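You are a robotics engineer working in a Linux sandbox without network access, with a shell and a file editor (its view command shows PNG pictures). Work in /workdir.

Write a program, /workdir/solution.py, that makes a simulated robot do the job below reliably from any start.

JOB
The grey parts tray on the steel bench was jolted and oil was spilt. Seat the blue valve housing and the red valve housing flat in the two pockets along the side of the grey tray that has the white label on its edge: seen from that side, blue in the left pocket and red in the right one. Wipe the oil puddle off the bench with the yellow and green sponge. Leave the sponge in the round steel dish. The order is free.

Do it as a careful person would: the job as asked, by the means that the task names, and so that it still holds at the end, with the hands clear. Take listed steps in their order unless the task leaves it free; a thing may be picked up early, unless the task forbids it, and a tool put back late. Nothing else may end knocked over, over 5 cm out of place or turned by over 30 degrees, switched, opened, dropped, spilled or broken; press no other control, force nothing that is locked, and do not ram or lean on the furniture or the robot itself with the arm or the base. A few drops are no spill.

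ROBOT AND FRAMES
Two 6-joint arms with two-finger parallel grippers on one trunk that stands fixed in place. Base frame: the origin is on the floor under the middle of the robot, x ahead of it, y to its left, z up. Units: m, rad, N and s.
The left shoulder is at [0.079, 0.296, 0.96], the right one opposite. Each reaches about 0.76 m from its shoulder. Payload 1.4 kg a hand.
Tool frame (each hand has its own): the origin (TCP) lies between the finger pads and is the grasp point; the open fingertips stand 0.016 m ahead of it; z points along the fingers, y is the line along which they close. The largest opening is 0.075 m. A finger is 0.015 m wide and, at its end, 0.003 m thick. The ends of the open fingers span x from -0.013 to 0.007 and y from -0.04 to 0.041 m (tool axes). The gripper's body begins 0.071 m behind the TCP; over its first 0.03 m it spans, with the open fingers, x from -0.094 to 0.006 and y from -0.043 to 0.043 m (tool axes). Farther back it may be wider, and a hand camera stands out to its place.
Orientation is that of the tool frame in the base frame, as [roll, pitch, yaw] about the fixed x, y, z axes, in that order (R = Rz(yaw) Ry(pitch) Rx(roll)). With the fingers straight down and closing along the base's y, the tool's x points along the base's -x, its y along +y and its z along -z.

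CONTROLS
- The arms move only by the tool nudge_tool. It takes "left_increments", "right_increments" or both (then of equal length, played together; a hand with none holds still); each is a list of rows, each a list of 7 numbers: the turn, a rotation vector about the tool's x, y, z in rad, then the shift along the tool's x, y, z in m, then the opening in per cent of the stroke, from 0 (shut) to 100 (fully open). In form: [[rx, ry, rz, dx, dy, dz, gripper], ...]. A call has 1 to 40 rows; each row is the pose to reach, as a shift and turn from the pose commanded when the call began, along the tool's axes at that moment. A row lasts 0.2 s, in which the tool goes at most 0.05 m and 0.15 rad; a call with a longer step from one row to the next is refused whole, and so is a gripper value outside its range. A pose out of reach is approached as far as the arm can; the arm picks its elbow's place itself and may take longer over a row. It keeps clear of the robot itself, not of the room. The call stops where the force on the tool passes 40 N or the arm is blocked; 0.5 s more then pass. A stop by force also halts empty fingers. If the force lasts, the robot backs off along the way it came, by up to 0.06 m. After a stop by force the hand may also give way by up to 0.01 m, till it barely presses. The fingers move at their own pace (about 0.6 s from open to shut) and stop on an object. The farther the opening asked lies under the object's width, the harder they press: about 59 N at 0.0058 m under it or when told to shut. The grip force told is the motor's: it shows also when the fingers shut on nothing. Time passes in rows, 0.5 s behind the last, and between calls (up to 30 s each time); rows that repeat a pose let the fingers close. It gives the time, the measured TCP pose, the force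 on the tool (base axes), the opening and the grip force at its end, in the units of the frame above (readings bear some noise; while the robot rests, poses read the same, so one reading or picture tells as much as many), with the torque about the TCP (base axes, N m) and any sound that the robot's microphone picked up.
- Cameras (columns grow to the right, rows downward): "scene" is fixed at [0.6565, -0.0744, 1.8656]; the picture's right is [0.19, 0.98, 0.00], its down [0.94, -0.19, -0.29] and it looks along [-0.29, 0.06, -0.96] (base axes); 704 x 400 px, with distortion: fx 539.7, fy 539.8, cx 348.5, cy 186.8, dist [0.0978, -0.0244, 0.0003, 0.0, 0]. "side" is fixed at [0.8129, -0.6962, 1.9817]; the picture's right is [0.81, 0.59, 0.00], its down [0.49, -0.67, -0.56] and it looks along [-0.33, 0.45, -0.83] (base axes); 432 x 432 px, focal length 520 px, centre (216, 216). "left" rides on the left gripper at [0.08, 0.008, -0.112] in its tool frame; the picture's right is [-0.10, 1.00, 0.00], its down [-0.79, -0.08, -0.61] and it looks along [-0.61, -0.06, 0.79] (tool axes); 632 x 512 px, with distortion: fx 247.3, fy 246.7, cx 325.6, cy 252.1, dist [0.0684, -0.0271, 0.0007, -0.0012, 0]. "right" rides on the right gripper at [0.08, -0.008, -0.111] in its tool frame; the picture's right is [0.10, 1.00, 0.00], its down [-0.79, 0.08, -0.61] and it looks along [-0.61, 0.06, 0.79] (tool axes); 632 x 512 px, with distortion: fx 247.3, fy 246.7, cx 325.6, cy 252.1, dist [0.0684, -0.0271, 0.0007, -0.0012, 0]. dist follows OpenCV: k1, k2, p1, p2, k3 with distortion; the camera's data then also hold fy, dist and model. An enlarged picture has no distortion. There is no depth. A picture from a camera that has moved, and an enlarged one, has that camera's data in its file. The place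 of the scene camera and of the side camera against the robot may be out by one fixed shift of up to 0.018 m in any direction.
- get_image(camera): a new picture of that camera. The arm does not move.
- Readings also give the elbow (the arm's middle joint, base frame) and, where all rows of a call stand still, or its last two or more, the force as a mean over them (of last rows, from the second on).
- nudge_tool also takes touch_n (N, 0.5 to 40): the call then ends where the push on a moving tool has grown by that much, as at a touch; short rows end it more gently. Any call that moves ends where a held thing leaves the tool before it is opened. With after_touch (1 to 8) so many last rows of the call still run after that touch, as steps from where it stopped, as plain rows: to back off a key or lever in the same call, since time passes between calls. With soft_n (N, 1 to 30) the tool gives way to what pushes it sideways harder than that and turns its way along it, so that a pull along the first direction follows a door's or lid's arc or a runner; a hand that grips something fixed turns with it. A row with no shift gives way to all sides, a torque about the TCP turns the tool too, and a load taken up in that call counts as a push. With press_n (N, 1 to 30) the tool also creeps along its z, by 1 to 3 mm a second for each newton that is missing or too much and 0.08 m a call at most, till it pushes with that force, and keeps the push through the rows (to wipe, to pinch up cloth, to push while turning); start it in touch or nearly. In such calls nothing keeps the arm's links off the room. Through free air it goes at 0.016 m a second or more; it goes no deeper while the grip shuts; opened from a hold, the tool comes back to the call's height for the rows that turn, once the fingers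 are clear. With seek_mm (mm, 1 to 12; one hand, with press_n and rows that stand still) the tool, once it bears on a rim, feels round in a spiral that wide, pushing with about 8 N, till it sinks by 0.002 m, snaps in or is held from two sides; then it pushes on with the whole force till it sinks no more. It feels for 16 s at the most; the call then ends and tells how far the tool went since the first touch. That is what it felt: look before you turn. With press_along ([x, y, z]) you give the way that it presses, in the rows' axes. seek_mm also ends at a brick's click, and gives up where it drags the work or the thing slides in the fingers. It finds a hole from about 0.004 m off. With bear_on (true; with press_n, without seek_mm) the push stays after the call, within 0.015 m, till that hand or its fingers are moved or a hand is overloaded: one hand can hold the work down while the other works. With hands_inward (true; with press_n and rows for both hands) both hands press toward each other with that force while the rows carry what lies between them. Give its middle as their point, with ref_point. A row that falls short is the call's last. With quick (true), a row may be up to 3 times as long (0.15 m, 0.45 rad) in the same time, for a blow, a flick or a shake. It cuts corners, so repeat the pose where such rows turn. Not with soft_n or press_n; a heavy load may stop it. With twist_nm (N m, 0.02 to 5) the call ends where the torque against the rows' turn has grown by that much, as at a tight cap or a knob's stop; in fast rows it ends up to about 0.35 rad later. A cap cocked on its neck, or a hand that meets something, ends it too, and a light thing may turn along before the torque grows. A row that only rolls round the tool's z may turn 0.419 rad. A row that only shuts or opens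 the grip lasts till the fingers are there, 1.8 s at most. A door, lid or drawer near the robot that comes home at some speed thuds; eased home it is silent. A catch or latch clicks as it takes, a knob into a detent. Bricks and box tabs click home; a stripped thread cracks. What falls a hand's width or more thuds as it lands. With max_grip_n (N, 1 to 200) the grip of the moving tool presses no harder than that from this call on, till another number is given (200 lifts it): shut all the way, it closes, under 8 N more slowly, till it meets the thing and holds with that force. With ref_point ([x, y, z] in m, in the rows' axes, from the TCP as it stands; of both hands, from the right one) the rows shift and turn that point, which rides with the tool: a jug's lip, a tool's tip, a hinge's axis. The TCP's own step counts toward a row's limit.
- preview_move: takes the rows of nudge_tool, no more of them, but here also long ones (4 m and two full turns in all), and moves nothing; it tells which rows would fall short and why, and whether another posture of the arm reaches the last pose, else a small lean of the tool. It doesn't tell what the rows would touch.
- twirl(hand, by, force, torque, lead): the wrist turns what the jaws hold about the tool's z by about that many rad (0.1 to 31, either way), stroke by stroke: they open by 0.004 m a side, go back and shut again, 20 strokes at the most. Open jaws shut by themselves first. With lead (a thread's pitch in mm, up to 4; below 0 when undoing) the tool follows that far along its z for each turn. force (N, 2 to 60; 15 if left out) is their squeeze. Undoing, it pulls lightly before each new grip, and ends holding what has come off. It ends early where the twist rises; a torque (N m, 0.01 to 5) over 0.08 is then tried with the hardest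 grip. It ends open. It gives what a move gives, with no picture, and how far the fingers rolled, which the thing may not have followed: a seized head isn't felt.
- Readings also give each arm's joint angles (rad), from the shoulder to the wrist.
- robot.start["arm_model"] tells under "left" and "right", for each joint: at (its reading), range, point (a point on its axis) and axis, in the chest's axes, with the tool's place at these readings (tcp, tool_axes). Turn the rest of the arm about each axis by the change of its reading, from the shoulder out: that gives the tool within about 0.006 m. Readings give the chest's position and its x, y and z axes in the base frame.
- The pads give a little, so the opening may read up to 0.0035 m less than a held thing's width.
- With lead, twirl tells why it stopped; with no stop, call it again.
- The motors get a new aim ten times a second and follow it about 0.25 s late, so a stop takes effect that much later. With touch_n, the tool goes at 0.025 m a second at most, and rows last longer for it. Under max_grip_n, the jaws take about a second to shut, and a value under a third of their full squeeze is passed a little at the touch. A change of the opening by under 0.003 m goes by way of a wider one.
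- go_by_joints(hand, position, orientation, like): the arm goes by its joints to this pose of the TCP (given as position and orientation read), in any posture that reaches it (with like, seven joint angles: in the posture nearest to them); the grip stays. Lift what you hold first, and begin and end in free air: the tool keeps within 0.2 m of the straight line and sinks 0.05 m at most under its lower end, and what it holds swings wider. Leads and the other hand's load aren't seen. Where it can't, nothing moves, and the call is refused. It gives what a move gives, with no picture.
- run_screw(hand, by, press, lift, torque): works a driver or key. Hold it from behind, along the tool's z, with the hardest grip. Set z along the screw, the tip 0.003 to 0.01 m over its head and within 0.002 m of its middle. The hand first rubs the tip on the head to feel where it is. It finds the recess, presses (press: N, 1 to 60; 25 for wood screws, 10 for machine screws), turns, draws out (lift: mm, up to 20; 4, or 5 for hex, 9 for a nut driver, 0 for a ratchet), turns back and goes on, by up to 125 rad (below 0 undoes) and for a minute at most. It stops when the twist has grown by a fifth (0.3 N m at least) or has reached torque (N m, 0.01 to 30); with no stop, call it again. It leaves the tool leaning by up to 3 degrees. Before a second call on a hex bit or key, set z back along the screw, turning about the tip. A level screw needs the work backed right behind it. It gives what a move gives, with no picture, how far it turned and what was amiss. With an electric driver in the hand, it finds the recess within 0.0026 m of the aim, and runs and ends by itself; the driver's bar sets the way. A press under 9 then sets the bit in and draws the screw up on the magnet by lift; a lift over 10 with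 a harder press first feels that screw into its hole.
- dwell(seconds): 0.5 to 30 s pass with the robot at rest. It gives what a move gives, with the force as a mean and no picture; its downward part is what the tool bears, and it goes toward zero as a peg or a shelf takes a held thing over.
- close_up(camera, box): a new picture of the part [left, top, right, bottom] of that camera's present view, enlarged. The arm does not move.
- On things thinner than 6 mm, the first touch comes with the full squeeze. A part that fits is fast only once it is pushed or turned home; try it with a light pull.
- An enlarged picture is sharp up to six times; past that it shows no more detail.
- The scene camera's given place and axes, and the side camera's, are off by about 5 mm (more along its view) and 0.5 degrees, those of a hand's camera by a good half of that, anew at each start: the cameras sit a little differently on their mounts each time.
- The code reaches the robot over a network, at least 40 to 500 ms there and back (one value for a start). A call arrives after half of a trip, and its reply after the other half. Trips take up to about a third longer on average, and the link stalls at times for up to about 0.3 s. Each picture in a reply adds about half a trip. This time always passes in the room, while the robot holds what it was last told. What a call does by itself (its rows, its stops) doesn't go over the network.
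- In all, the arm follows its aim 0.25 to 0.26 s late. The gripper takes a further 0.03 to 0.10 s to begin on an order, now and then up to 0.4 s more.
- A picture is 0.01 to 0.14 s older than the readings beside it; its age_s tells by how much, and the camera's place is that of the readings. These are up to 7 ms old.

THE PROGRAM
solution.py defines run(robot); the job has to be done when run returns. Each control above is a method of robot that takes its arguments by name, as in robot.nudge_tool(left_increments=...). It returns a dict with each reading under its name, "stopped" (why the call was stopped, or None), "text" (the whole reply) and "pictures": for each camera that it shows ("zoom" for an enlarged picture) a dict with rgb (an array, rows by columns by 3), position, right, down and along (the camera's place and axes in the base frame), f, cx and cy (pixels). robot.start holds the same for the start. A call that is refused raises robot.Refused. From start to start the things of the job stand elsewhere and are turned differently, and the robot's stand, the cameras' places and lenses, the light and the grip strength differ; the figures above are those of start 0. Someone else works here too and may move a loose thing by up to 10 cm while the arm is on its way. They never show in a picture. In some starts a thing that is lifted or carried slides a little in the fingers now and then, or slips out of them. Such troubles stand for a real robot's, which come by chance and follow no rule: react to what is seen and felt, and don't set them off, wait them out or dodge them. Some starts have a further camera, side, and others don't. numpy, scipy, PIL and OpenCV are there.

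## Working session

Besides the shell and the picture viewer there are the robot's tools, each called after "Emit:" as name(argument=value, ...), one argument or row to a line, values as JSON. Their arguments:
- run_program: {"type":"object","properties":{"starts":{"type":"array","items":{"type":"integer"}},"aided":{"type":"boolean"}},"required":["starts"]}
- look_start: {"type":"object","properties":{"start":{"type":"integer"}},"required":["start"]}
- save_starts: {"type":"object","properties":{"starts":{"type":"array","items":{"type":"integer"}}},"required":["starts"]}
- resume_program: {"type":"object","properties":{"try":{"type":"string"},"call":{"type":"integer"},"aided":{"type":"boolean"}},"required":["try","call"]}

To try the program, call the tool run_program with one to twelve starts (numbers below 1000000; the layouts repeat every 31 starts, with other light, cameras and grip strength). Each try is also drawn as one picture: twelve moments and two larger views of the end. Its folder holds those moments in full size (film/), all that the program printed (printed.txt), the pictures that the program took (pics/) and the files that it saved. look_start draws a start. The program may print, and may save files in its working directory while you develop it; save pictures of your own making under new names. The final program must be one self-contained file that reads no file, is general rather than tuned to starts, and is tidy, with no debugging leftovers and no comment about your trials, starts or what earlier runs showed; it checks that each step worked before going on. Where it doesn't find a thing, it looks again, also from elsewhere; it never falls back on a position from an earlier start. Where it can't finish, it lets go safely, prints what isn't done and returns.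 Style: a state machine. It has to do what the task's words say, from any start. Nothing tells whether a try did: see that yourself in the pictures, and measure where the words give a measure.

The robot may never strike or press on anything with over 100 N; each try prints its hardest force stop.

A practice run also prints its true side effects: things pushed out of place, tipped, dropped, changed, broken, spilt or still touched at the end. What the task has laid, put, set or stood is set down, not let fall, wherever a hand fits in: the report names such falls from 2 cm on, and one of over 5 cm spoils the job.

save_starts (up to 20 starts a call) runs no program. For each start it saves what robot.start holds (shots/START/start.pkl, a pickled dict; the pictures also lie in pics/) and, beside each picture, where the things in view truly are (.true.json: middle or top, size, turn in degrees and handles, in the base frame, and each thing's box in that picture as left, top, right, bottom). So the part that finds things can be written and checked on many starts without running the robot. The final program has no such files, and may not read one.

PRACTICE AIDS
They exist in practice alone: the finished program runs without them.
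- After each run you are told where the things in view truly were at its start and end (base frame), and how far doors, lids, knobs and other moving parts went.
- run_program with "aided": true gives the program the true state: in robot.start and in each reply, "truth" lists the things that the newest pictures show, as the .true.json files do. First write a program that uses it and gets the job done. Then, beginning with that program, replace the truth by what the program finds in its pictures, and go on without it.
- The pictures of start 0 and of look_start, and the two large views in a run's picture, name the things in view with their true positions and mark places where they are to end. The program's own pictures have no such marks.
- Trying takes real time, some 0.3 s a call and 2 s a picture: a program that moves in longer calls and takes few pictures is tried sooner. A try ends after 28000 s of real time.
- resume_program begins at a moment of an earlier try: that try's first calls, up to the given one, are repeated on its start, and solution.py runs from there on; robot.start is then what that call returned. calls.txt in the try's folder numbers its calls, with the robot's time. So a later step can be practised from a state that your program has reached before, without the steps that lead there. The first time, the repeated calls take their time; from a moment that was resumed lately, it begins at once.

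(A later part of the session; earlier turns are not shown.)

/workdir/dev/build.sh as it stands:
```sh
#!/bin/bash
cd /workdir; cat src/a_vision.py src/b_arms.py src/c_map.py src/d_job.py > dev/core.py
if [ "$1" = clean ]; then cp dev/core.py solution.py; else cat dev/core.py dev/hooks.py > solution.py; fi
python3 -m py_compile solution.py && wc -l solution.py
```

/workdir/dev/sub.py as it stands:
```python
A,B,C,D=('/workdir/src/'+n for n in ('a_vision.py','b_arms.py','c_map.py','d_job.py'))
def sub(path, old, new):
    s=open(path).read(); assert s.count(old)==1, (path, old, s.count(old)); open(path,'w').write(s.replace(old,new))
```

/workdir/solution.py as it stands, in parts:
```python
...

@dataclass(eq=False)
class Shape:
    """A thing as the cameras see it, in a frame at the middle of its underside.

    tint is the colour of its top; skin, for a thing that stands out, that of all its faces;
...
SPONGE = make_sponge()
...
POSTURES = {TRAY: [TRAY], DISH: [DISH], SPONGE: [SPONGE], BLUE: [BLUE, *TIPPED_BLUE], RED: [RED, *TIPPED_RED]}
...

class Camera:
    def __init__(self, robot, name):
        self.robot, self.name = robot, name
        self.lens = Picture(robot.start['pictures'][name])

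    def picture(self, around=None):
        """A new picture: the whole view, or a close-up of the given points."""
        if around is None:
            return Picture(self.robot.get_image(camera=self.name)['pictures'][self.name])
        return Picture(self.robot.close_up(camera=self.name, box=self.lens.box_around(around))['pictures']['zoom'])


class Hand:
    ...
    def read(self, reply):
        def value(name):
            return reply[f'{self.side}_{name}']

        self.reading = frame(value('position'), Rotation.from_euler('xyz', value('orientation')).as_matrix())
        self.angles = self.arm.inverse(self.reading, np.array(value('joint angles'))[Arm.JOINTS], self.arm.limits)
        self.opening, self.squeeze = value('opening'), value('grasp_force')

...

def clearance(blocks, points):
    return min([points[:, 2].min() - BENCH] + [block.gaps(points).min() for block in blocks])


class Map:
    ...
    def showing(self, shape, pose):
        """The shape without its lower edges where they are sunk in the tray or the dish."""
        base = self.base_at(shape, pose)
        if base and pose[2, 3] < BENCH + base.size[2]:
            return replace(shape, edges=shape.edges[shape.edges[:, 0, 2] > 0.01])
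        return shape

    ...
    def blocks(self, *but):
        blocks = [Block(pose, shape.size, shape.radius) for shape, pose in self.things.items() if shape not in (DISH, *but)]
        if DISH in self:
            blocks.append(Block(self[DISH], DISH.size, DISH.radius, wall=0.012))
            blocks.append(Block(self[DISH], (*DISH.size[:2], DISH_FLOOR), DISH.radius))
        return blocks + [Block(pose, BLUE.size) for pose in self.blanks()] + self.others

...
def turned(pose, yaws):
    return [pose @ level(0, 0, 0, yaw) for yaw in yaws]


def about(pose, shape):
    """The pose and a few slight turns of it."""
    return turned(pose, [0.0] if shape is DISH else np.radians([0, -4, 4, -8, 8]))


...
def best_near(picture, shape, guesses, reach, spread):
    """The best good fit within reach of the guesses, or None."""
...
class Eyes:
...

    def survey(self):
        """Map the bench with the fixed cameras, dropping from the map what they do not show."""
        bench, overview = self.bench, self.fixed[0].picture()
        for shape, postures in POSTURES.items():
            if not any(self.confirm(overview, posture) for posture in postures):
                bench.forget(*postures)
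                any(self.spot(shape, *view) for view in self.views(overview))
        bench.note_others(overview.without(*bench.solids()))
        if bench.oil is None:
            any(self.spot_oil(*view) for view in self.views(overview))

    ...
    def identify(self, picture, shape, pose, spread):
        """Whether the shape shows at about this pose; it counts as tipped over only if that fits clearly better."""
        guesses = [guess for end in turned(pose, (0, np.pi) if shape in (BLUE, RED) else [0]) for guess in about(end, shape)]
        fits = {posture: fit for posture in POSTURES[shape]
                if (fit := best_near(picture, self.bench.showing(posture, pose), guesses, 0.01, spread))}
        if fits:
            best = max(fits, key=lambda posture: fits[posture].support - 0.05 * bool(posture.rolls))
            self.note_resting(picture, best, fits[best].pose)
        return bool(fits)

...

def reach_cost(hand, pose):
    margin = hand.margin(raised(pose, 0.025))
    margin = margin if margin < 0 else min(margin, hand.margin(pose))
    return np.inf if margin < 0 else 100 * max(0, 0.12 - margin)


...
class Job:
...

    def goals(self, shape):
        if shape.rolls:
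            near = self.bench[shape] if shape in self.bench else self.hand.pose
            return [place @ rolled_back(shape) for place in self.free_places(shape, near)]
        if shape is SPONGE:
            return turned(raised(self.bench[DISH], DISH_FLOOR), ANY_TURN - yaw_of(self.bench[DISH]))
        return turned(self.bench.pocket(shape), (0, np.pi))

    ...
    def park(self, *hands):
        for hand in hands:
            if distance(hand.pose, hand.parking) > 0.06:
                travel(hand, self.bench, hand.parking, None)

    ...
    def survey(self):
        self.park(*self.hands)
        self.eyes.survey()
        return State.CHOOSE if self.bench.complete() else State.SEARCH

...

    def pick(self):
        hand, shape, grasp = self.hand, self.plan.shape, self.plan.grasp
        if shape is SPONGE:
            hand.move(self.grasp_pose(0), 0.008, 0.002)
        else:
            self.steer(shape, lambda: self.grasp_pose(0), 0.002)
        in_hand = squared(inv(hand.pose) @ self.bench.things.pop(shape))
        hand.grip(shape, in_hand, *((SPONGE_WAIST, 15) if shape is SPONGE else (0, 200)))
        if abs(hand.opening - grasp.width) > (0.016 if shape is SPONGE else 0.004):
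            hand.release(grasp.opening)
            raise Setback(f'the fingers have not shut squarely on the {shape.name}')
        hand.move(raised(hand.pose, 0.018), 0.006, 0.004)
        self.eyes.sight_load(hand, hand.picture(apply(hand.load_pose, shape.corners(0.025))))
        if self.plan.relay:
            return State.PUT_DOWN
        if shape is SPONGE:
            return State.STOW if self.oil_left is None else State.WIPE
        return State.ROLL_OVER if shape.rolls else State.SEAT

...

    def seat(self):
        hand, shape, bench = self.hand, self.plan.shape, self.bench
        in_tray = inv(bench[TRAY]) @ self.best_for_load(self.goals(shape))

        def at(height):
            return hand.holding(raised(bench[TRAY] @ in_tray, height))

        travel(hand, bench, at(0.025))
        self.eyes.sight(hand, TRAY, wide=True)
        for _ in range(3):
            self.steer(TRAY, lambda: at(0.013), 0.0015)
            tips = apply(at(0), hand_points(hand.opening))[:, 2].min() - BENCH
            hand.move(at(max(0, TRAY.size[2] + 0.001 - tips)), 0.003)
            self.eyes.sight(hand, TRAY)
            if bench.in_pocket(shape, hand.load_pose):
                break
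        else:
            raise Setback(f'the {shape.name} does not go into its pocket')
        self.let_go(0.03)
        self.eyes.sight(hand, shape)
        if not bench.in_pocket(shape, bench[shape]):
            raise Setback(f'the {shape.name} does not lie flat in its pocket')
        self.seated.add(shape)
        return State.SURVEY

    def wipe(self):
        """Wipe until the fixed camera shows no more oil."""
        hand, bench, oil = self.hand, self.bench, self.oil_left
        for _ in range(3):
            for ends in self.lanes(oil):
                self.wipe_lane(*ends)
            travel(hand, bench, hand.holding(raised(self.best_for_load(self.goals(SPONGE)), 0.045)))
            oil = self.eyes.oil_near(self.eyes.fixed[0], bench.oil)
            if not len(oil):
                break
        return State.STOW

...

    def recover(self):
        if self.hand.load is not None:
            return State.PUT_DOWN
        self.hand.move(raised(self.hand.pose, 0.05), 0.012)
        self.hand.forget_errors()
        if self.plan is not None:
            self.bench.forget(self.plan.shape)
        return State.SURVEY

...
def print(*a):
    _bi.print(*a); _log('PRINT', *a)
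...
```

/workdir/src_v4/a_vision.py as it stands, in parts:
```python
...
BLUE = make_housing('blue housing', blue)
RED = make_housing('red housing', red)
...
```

```bash
cd /workdir/dev; python3 - <<'E'
from sub import *
sub(D,'''        """Whether the shape shows at about this pose; it counts as tipped over only if that fits clearly better."""
        guesses = [guess for end in turned(pose, (0, np.pi) if shape in (BLUE, RED) else [0]) for guess in about(end, shape)]
        fits = {posture: fit for posture in POSTURES[shape]
                if (fit := best_near(picture, self.bench.showing(posture, pose), guesses, 0.01, spread))}
''','''        """Whether the shape shows at about this pose; it counts as tipped over only if that fits clearly better.

        The sponge has to match well, since a corner of the green tray looks somewhat like it.
        """
        guesses = [guess for end in turned(pose, (0, np.pi) if shape in (BLUE, RED) else [0]) for guess in about(end, shape)]
        fits = {posture: best_near(picture, self.bench.showing(posture, pose), guesses, 0.01, spread) for posture in POSTURES[shape]}
        fits = {posture: fit for posture, fit in fits.items() if fit and (shape is not SPONGE or fit.score > 1.05)}
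''')
# short descriptions for the states and helpers that had none
sub(D,'''    def survey(self):
        self.park(*self.hands)
''','''    def survey(self):
        """Take the hands out of the view and map the bench."""
        self.park(*self.hands)
''')
sub(D,'''    def pick(self):
''','''    def pick(self):
        """Grip the thing, check the fingers' gap, lift it a little and see how it sits."""
''')
sub(D,'''    def seat(self):
''','''    def seat(self):
        """Lower the housing into its pocket; see that it is in before letting go, and again after."""
''')
sub(D,'''    def recover(self):
''','''    def recover(self):
        """Free the hand, so that the bench can be mapped anew."""
''')
sub(D,'''    def goals(self, shape):
''','''    def goals(self, shape):
        """The poses in which the thing may be set down when its task is done."""
''')
sub(D,'''def reach_cost(hand, pose):
''','''def reach_cost(hand, pose):
    """Nothing well within the arm's reach, more near a joint's limit, infinite beyond it."""
''')
sub(D,'''        """Wipe until the fixed camera shows no more oil."""''','''        """Wipe, and wipe again where the fixed camera still shows oil."""''')
sub(A,'''@dataclass
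class Fit:
''','''@dataclass
class Fit:
    """A pose, with the shares of the edges that the picture bears out, of the right colour and in view."""
''')
sub(B,'''class Camera:
''','''class Camera:
    """Takes pictures; `lens` is a picture that stands for the camera's whole view."""

''')
sub(C,'''def clearance(blocks, points):
''','''def clearance(blocks, points):
    """The least distance of the points from the bench and the blocks."""
''')
E
./build.sh clean; cd ..; python3 -m pyflakes solution.py 2>&1 | head; python3 - <<'E'
import re,ast
s=open('/workdir/solution.py').read(); t=ast.parse(s)
names=set()
for n in ast.walk(t):
    if isinstance(n,(ast.FunctionDef,ast.ClassDef)): names.add(n.name)
    if isinstance(n,ast.Attribute) and isinstance(n.ctx,ast.Store): names.add(n.attr)
    if isinstance(n,ast.Name) and isinstance(n.ctx,ast.Store): names.add(n.id)
    if isinstance(n,ast.alias): names.add((n.asname or n.name))
    if isinstance(n,ast.arg): names.add(n.arg)
print('used once:',[n for n in names if len(re.findall(r'\b'+re.escape(n)+r'\b',s))<2])
print('longest line',max(map(len,s.split('\n'))), sum(len(l)>130 for l in s.split('\n')))
E
grep -n "print(\|open(\|truth\|import os\|sleep" solution.py; grep -n "\.seen\b" solution.py; grep -n "#" solution.py
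```

```text
1695 solution.py
python3.13: No module named pyflakes
used once: ['stow', '__getitem__', '__contains__', 'put_down', 'choose', 'check_bench', 'read_label', 'fetch', 'recover', '__post_init__', 'roll_over', 'seat', 'approach']
longest line 146 10
1318:                print(f'{state.name}: {trouble}')
1691:        print('Not done: ' + '; '.join(left) if left else 'The job is done.')
28:# ---------------------------------------------------------------- geometry
131:# ---------------------------------------------------------------- what the things look like
174:# The faces along a level edge, each as the outward and the upward part of its normal.
287:# Cross-sections of a finger in the tool's frame: z, least x, greatest x, thickness behind the pad.
305:# ---------------------------------------------------------------- pictures
385:# ---------------------------------------------------------------- fitting shapes to pictures
560:# ---------------------------------------------------------------- arms and hands
632:# Points on the gripper's body, the camera and the wrist, in the tool's frame.
803:# ---------------------------------------------------------------- the map of the bench
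921:# ---------------------------------------------------------------- seeing
923:# How far a fit may turn and shift from its guess: standard deviations about and along x, y, z.
1111:# ---------------------------------------------------------------- planning
1276:# ---------------------------------------------------------------- the job
1323:    # ---- what is done and what to do
1388:    # ---- shared moves
1438:    # ---- the states
```

```bash
cd /workdir && ls && wc -l solution.py && grep -n "seen" solution.py | head -50
```

```text
__pycache__
dev
pics
runs
shots
solution.py
src
src_v1
src_v2
src_v3
src_v4
src_v5
start0
view
1695 solution.py
245:    """Its label is on the -x side; seen from there, +y is on the left. Two other housings fill the far pockets."""
347:        colours, seen = self.sample(self.pixels(points)[None])
348:        return colours[seen]
375:        """The plane at this height seen from straight above: colours, visibility and places."""
393:    seen: float
404:def edge_maps(view, seen, directions=8):
408:    usable = cv2.erode(seen.astype(np.uint8), np.ones((5, 5))) > 0
422:    view, seen, places = picture.top_view(low - pad * step, high + pad * step, height, step)
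423:    maps = edge_maps(view, seen)
424:    tint = np.where(seen, shape.tint(*view.transpose(2, 0, 1)), 0.3 if shape.skin else 1).astype(np.float32)
425:    rows, columns = seen.shape[0] - 2 * pad, seen.shape[1] - 2 * pad
468:    profile, seen = sum(strip[0] for strip in strips) / 3, strips[1][1]
472:    strength = contrast ** 2 / (contrast ** 2 + 0.02 ** 2) * ((here >= before) & (here > after) & seen[:, :-4] & seen[:, 4:])
478:    return pixels, normals, places[each, best], strength[each, best], seen[:, middle - 3:middle + 4].all(axis=1)
495:        pixels, normals, gaps, strength, seen = nearest_edges(picture, points, tangents, span, shape.skin)
501:            weights = seen * strength / (1 + ((gaps - slopes @ update) / (0.6 * span)) ** 2) ** 2 / span ** 2
506:    support = (seen * strength * np.exp(-0.5 * (gaps / finest) ** 2)).sum() / max(seen.sum(), 20)
510:    foot, sight = seen & (local[:, 2] < 0.005), picture.eye - pose[:3, 3]
513:    return Fit(pose, support, colour, seen.mean())
533:    view, seen, places = picture.top_view(low, high, BENCH, 0.002)
535:    bright = view[..., 1] > 0.5 * np.median(view[seen][:, 1]) if seen.any() else seen
537:    for patch in patches(seen & bright & (oily(*view.transpose(2, 0, 1)) > 0.5), places, least_area):
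914:        for tint, seen_at, height, least_area in ((green, 0.016, 0.045, 0.004), (teal, 0.155, 0.17, 0.001)):
915:            view, seen, places = picture.top_view(WORK_AREA[0], WORK_AREA[1] + (0.1, 0), BENCH + seen_at, 0.003)
916:            for patch in patches(seen & (tint(*view.transpose(2, 0, 1)) > 0.4), places, least_area):
980:        """Map a pose seen from afar, slid along the line of sight to the height at which the thing rests."""
1075:    def register(self, hand, shape, seen):
1081:        flat = perturbed(seen, np.r_[np.cross(seen[:3, 2], UP), 0, 0, 0], hand.pose[:3, 3])
1087:        correction = pose @ inv(seen)
1410:        """The planned pose of the tool, raised by the height, at the thing as it was last seen."""
1413:            raise Setback(f'the {self.plan.shape.name} is not where it was seen before')
```

```bash
cd /workdir && sed -n 1,420p solution.py
```

```text
"""Seat two valve housings in the grey tray, wipe up the oil and leave the sponge in the dish.

The fixed camera maps the bench. Each grasp and each set-down is then steered by the
camera of the hand that does it, by fitting the outline of the thing to the picture.
Poses are 4 x 4 matrices in the frame of that map; lengths are in m, angles in rad.
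"""
from collections import Counter
from contextlib import suppress
from copy import copy
from dataclasses import dataclass, field, replace
from enum import Enum, auto
from functools import lru_cache
from itertools import product
from typing import Callable

import cv2
import numpy as np
from numpy.linalg import inv, norm
from scipy.spatial.transform import Rotation

BENCH = 0.8
UP = np.array([0.0, 0.0, 1.0])
FINGERS_DOWN = np.diag([-1.0, 1.0, -1.0])
FULL_OPENING = 0.075
WORK_AREA = np.array([[0.24, -0.62], [0.76, 0.56]])


# ---------------------------------------------------------------- geometry

def rotation(vector):
    return cv2.Rodrigues(np.asarray(vector, float))[0]


def rotation_vector(matrix):
    return Rotation.from_matrix(matrix).as_rotvec()


def frame(position=(0, 0, 0), axes=np.eye(3)):
    pose = np.eye(4)
    pose[:3, :3], pose[:3, 3] = axes, position
    return pose


def level(x, y, z, yaw):
    return frame((x, y, z), rotation(yaw * UP))


def apply(pose, points):
    return np.asarray(points) @ pose[:3, :3].T + pose[:3, 3]


def shifted(pose, shift):
    return frame(shift) @ pose


def raised(pose, height):
    return shifted(pose, height * UP)


def perturbed(pose, change, pivot):
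    """The pose turned by change[:3] about the pivot and shifted by change[3:]."""
    axes = rotation(change[:3])
    return frame(pivot - axes @ pivot + change[3:], axes) @ pose


def yaw_of(pose):
    return np.arctan2(pose[1, 0], pose[0, 0])


def tilt_of(pose):
    return np.arccos(np.clip(pose[2, 2], -1, 1))


def wrapped(angle, period=2 * np.pi):
    return (angle + period / 2) % period - period / 2


def distance(a, b):
    return norm(a[:3, 3] - b[:3, 3])


def sideways(a, b):
    return norm(a[:2, 3] - b[:2, 3])


def miss(a, b):
    """The distance between two poses, with their difference in height counted by half."""
    return np.hypot(sideways(a, b), (a[2, 3] - b[2, 3]) / 2)


def angle_between(a, b):
    return norm(rotation_vector(a[:3, :3] @ b[:3, :3].T))


def tool_pose(position, yaw, lean=(0, 0, 0)):
    """Fingers down, then leaned by a rotation vector, then turned about the vertical."""
    return frame(position, rotation(yaw * UP) @ rotation(lean) @ FINGERS_DOWN)


def tool_path(start, goal, stride):
    """Poses along the straight line; the yaw never goes round the back, where the wrist cannot."""
    ends = []
    for pose in (start, goal):
        yaw = np.arctan2(-pose[0, 1], pose[1, 1])
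        ends.append(np.r_[pose[:3, 3], yaw, rotation_vector(rotation(-yaw * UP) @ pose[:3, :3] @ FINGERS_DOWN)])
    count = int(max(distance(start, goal) / stride, norm(ends[1][3:] - ends[0][3:]) / 0.1)) + 1
    return [tool_pose(row[:3], row[3], row[4:]) for row in np.linspace(*ends, count + 1)]


def lattice(*axes):
    return np.array(list(product(*axes)), float)


def outline(length, width, radius, centre=(0, 0, 0), spacing=0.003):
    """Evenly spaced points on a level rounded rectangle, and their outward normals."""
    angles = (np.arange(64) + 0.5) * np.pi / 32
    rays = np.c_[np.cos(angles), np.sin(angles)]
    loop = np.sign(rays) * [length / 2 - radius, width / 2 - radius] + radius * rays
    loop = np.r_[loop, loop[:1]]
    sides = np.diff(loop, axis=0)
    lengths = norm(sides, axis=1)
    run = np.r_[0, np.cumsum(lengths)]
    count = max(8, int(run[-1] / spacing))
    places = (np.arange(count) + 0.5) * run[-1] / count
    side = np.searchsorted(run, places) - 1
    along = sides[side] / lengths[side, None]
    points = loop[side] + along * (places - run[side])[:, None]
    return np.c_[points, np.zeros(count)] + centre, np.c_[along[:, 1], -along[:, 0], np.zeros(count)]


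# ---------------------------------------------------------------- what the things look like

def ramp(value, low, high):
    return np.clip((value - low) / (high - low), 0, 1)


def red(r, g, b):
    return ramp((r - np.maximum(g, b)) / (r + 15), 0.15, 0.35) * ramp((b - g) / (r + 15), -0.25, -0.15)


def blue(r, g, b):
    return ramp((b - r) / (b + 15), 0.08, 0.2) * ramp((b - g) / (b + 15), -0.03, 0.03)


def green(r, g, b):
    return ramp((g - np.maximum(r, b)) / (g + 15), 0.03, 0.09)


def yellow(r, g, b):
    return ramp((np.minimum(r, g) - b) / (g + 15), 0.2, 0.35)


def green_or_yellow(r, g, b):
    return np.maximum(green(r, g, b), yellow(r, g, b))


def teal(r, g, b):
    return ramp((np.minimum(g, b) - r) / (g + 15), 0.2, 0.35) * ramp(abs(b - g) / (g + 15), 0.3, 0.2)


def grey(r, g, b):
    top = np.maximum(np.maximum(r, g), b)
    return ramp((top - np.minimum(np.minimum(r, g), b)) / (top + 15), 0.3, 0.15)


def any_colour(r, g, b):
    return np.ones_like(r)


def oily(r, g, b):
    return ramp((np.minimum(r, g) - b) / (g + 15), 0.03, 0.09) * ramp(abs(r - g) / (g + 15), 0.14, 0.08)


# The faces along a level edge, each as the outward and the upward part of its normal.
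WALL, INNER_WALL, TOP, UNDERSIDE, SKYLINE = (1, 0), (-1, 0), (0, 1), (0, -1), (-1, 0.3)


def edge_ring(length, width, radius, centre, faces, spacing=0.003):
    """Edge rows [point, tangent, two normals]: an edge shows when one of its faces looks at the camera."""
    points, outward = outline(length, width, radius, centre, spacing)
    normals = [out * outward + up * UP for out, up in (faces[0], faces[-1])]
    return np.stack([points, np.cross(UP, outward), *normals], axis=1)


@dataclass(eq=False)
class Shape:
    """A thing as the cameras see it, in a frame at the middle of its underside.

    tint is the colour of its top; skin, for a thing that stands out, that of all its faces;
    walls that of its sides, where it differs from the top's. rolls counts the quarter turns
    about its length by which it is tipped over.
    """
    name: str
    size: tuple
    radius: float
    edges: np.ndarray
    tint: Callable
    yaws: np.ndarray
    skin: Callable = None
    walls: Callable = None
    rolls: int = 0
    inside: np.ndarray = field(init=False)
    outside: np.ndarray = field(init=False)

    def __post_init__(self):
        length, width, height = self.size
        self.inside = lattice(np.linspace(-0.33, 0.33, 5) * length, np.linspace(-0.33, 0.33, 4) * width, [height])
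        self.outside = outline(length + 0.03, width + 0.03, 0.015, (0, 0, height), 0.015)[0]

    @property
    def top(self):
        return self.size[2] * UP

    def corners(self, margin=0.0):
        length, width, height = self.size
        return lattice([-length / 2 - margin, length / 2 + margin], [-width / 2 - margin, width / 2 + margin], [0, height])

    def visible_edges(self, pose, eye):
        edges = self.edges @ pose[:3, :3].T
        points = edges[:, 0] + pose[:3, 3]
        sight = eye - points
        sight /= norm(sight, axis=1)[:, None]
        shown = np.einsum('nkc,nc->nk', edges[:, 2:], sight).max(axis=1) > 0.15
        return points[shown], edges[shown, 1]


def make_housing(name, tint, rolls):
    """The housing, tipped over by so many quarter turns; its holes tell which face is up."""
    forms = [((0.060, 0.028, 0.022), 0.0035), ((0.060, 0.022, 0.028), 0.001)] * 2
    holes = ([(0.0124, 0.0133, 0.002), (0.0046, 0.0243, -0.007), (0.0046, -0.0243, 0.007)], [(0.011, -0.009, 0.002)],
             [(0.0046, 0.0243, 0.007), (0.0046, -0.0243, -0.007)], [(0.011, -0.009, -0.002)])
    size, radius = forms[rolls]
    faces = []
    for face in range(4) if rolls % 2 else (0, 2):
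        (length, width, height), corner = forms[face]
        rings = [edge_ring(length, width, corner, (0, 0, height / 2), [WALL, TOP], 0.002)]
        rings += [edge_ring(bore, bore, bore / 2, (x, y, height / 2), [TOP], 0.002 if face == 0 else 0.0007) for bore, x, y in holes[face]]
        faces.append(np.concatenate(rings) @ rotation(((rolls - face) * np.pi / 2, 0, 0)).T)
    edges = np.concatenate(faces)
    edges[:, 0, 2] += size[2] / 2
    return Shape(name, size, radius, edges, tint, np.radians(np.arange(0, 360, 10)), tint, rolls=rolls)


def make_tray():
    """Its label is on the -x side; seen from there, +y is on the left. Two other housings fill the far pockets."""
    size, radius = (0.144, 0.190, 0.016), 0.003
    rings = [edge_ring(*size[:2], radius, (0, 0, z), [WALL, face], 0.004) for z, face in ((size[2], TOP), (0, UNDERSIDE))]
    for y in (-POCKET_Y, POCKET_Y):
        rings.append(edge_ring(0.034, 0.066, 0.005, (-POCKET_X, y, size[2]), [TOP]))
        rings.append(edge_ring(0.034, 0.066, 0.005, (-POCKET_X, y, POCKET_FLOOR), [INNER_WALL]))
        rings.append(edge_ring(0.034, 0.066, 0.005, (POCKET_X, y, size[2]), [WALL]))
        rings.append(edge_ring(0.028, 0.060, 0.0035, (POCKET_X, y, POCKET_FLOOR + 0.022), [SKYLINE]))
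    return Shape('grey tray', size, radius, np.concatenate(rings), grey, np.radians(np.arange(-90, 90, 3)))


def make_sponge():
    """Where a wall faces the camera, the seam under the green pad shows better than the pad's soft rim."""
    size, radius = (0.095, 0.065, 0.032), 0.009
    rim = edge_ring(0.094, 0.064, radius, (0, 0, 0.0305), [SKYLINE])
    seam = edge_ring(0.094, 0.064, radius, (0, 0, 0.0265), [WALL])
    foot = edge_ring(0.093, 0.063, radius, (0, 0, 0.002), [WALL], 0.005)
    return Shape('sponge', size, radius, np.r_[rim, seam, foot], green, np.radians(np.arange(0, 180, 7.5)), green_or_yellow, yellow)


def make_dish():
    rim = edge_ring(0.150, 0.150, 0.075, (0, 0, 0.042), [TOP])
    floor = edge_ring(0.125, 0.125, 0.0625, (0, 0, DISH_FLOOR), [INNER_WALL], 0.004)
    return Shape('steel dish', (0.150, 0.150, 0.042), 0.075, np.r_[rim, floor], any_colour, np.zeros(1))


def make_open_fingers():
    """The outline of both fingers as the hand's camera sees it, in the tool's frame."""
    z = np.arange(-0.030, 0.0125, 0.0015)
    far, near, thickness = (np.interp(z, FINGER[:, 0], FINGER[:, k]) for k in (1, 2, 3))
    inner = np.c_[far, np.full_like(z, FULL_OPENING / 2), z]
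    outer = np.c_[near, FULL_OPENING / 2 + thickness, z]
    tip = np.linspace((0.007, FULL_OPENING / 2 + 0.0005, 0.0125), (0.007, FULL_OPENING / 2 + 0.002, 0.0125), 4)
    edges = []
    for line, side in product((inner, outer, tip), (-1, 1)):
        points = line * [1, side, 1]
        tangents = np.gradient(points, axis=0)
        facing = np.broadcast_to([0.6, 0, -0.8], points.shape)
        edges.append(np.stack([points, tangents / norm(tangents, axis=1)[:, None], facing, facing], axis=1))
    return Shape('fingers', (0.02, FULL_OPENING, 0.016), 0, np.concatenate(edges), any_colour, np.zeros(1))


# Cross-sections of a finger in the tool's frame: z, least x, greatest x, thickness behind the pad.
FINGER = np.array([[-0.071, -0.0600, 0.007, 0.0230], [-0.050, -0.0550, 0.007, 0.0230],
                   [-0.035, -0.0435, 0.007, 0.0180], [-0.026, -0.0360, 0.007, 0.0132],
                   [-0.020, -0.0310, 0.007, 0.0100], [-0.012, -0.0240, 0.007, 0.0078],
                   [-0.003, -0.0186, 0.007, 0.0054], [0.0095, -0.0110, 0.007, 0.0030],
                   [0.0125, -0.0075, 0.007, 0.0024], [0.0160, -0.0010, 0.002, 0.0020]])
POCKET_X, POCKET_Y, POCKET_FLOOR = 0.036, 0.047, 0.008
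DISH_FLOOR = 0.014
BLUE, *TIPPED_BLUE = (make_housing('blue housing', blue, rolls) for rolls in range(4))
RED, *TIPPED_RED = (make_housing('red housing', red, rolls) for rolls in range(4))
TRAY = make_tray()
SPONGE = make_sponge()
DISH = make_dish()
OPEN_FINGERS = make_open_fingers()
POSTURES = {TRAY: [TRAY], DISH: [DISH], SPONGE: [SPONGE], BLUE: [BLUE, *TIPPED_BLUE], RED: [RED, *TIPPED_RED]}
BASES = dict.fromkeys(POSTURES[BLUE] + POSTURES[RED], TRAY) | {SPONGE: DISH}


# ---------------------------------------------------------------- pictures

class Picture:
    """A camera's picture with its place; `hidden` marks the pixels that are not to be used."""

    def __init__(self, data):
        self.pose = frame(data['position'], Rotation.from_matrix(np.c_[data['right'], data['down'], data['along']]).as_matrix())
        self.focal = np.array([data['f'], data.get('fy', data['f'])])
        self.centre = np.array([data['cx'], data['cy']])
        self.dist = np.asarray(data.get('dist', np.zeros(5)), float)
        rgb = data['rgb'].astype(np.float32)
        self.hidden = np.zeros(rgb.shape[:2], np.uint8)
        some = rgb[::4, ::4].reshape(-1, 3)
        plain = some[(some.min(axis=1) > 0.55 * some.max(axis=1)) & (some.min(axis=1) > 50) & (some.max(axis=1) < 250)]
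        cast = np.median(plain / plain.mean(axis=1)[:, None], axis=0) if len(plain) else 1.0
        clipped = ramp(rgb.min(axis=2, keepdims=True), 235, 250)
        self.rgb = cv2.GaussianBlur((rgb / (cast + clipped * (1 - cast))).astype(np.float32), (0, 0), 0.7)

    @property
    def eye(self):
        return self.pose[:3, 3]

    def pixels(self, points):
        local = (np.asarray(points) - self.eye) @ self.pose[:3, :3]
        ray = np.clip(local[..., :2] / np.maximum(local[..., 2:], 1e-3), -1.8, 1.8)
        k1, k2, p1, p2, k3 = self.dist
        x, y = ray[..., 0], ray[..., 1]
        r2 = np.minimum(x * x + y * y, 3.0)
        gain = 1 + r2 * (k1 + r2 * (k2 + r2 * k3))
        bent = np.stack([x * gain + 2 * p1 * x * y + p2 * (r2 + 2 * x * x),
                         y * gain + 2 * p2 * x * y + p1 * (r2 + 2 * y * y)], axis=-1)
        return bent * self.focal + self.centre

    def sample(self, pixels):
        """The colours at a 2-D array of pixels, and whether each is in plain view."""
        pixels = pixels.astype(np.float32)
        colours = cv2.remap(self.rgb, pixels, None, cv2.INTER_LINEAR, borderMode=cv2.BORDER_REPLICATE)
        hidden = cv2.remap(self.hidden, pixels, None, cv2.INTER_NEAREST, borderValue=1)
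        return colours, hidden == 0

    def colours(self, points):
        """The colours of those points that are in plain view."""
        colours, seen = self.sample(self.pixels(points)[None])
        return colours[seen]

    def share(self, tint, points):
        """How much of the visible points has the tint."""
        colours = self.colours(points)
        return float(tint(*colours.T).mean()) if len(colours) else 0.0

    def box_around(self, points):
        """The part of the picture that shows the points, for a close-up."""
        pixels, size = self.pixels(points), np.array(self.hidden.shape[::-1])
        low = np.clip(pixels.min(axis=0), 0, size - 60)
        return [int(value) for value in (*low, *np.clip(pixels.max(axis=0), low + 60, size))]

    def without(self, *solids):
        """The same picture with these solids, each given by its corners, masked as well."""
        picture = copy(self)
        picture.hidden = self.hidden.copy()
        for corners in solids:
            picture.hide(corners)
        return picture

    def hide(self, points, margin=2):
        hull = cv2.convexHull(np.round(self.pixels(points)).astype(np.int32))
        cv2.fillConvexPoly(self.hidden, hull, 1)
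        cv2.polylines(self.hidden, [hull], True, 1, 2 * margin + 1)

    def top_view(self, low, high, height, step):
        """The plane at this height seen from straight above: colours, visibility and places."""
        xs, ys = np.meshgrid(np.arange(low[0], high[0], step), np.arange(low[1], high[1], step), indexing='ij')
        places = np.stack([xs, ys, np.full_like(xs, height)], axis=-1)
        return *self.sample(self.pixels(places)), places

    def onto_plane(self, points, height):
        rays = points - self.eye
        return self.eye + rays * (height - self.eye[2]) / np.minimum(rays[..., 2:], -1e-3)


# ---------------------------------------------------------------- fitting shapes to pictures

@dataclass
class Fit:
    """A pose, with the shares of the edges that the picture bears out, of the right colour and in view."""
    pose: np.ndarray
    support: float
    colour: float
    seen: float

    @property
    def score(self):
        return self.support + 0.5 * self.colour

    @property
    def good(self):
        return self.support > 0.6 and self.colour > 0.35


def edge_maps(view, seen, directions=8):
    """For each direction of an edge's normal, how strong an edge lies near each cell."""
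    shade = cv2.GaussianBlur(np.log(view + 25), (0, 0), 0.8)
    along_x, along_y = np.gradient(shade, axis=(0, 1))
    usable = cv2.erode(seen.astype(np.uint8), np.ones((5, 5))) > 0
    maps = []
    for angle in np.arange(directions) * np.pi / directions:
        across = norm(along_x * np.cos(angle) + along_y * np.sin(angle), axis=2)
        aslant = norm(along_y * np.cos(angle) - along_x * np.sin(angle), axis=2)
        strength = np.maximum(across - aslant, 0)
        maps.append(cv2.GaussianBlur(np.where(usable, strength / (strength + 0.05), 0.12).astype(np.float32), (0, 0), 1.0))
    return maps


def search(picture, shape, guesses, low, high, step, keep):
    """Slide each guessed pose over the area from low to high; return the best few matches."""
    height = apply(guesses[0], shape.corners())[:, 2].max()
```

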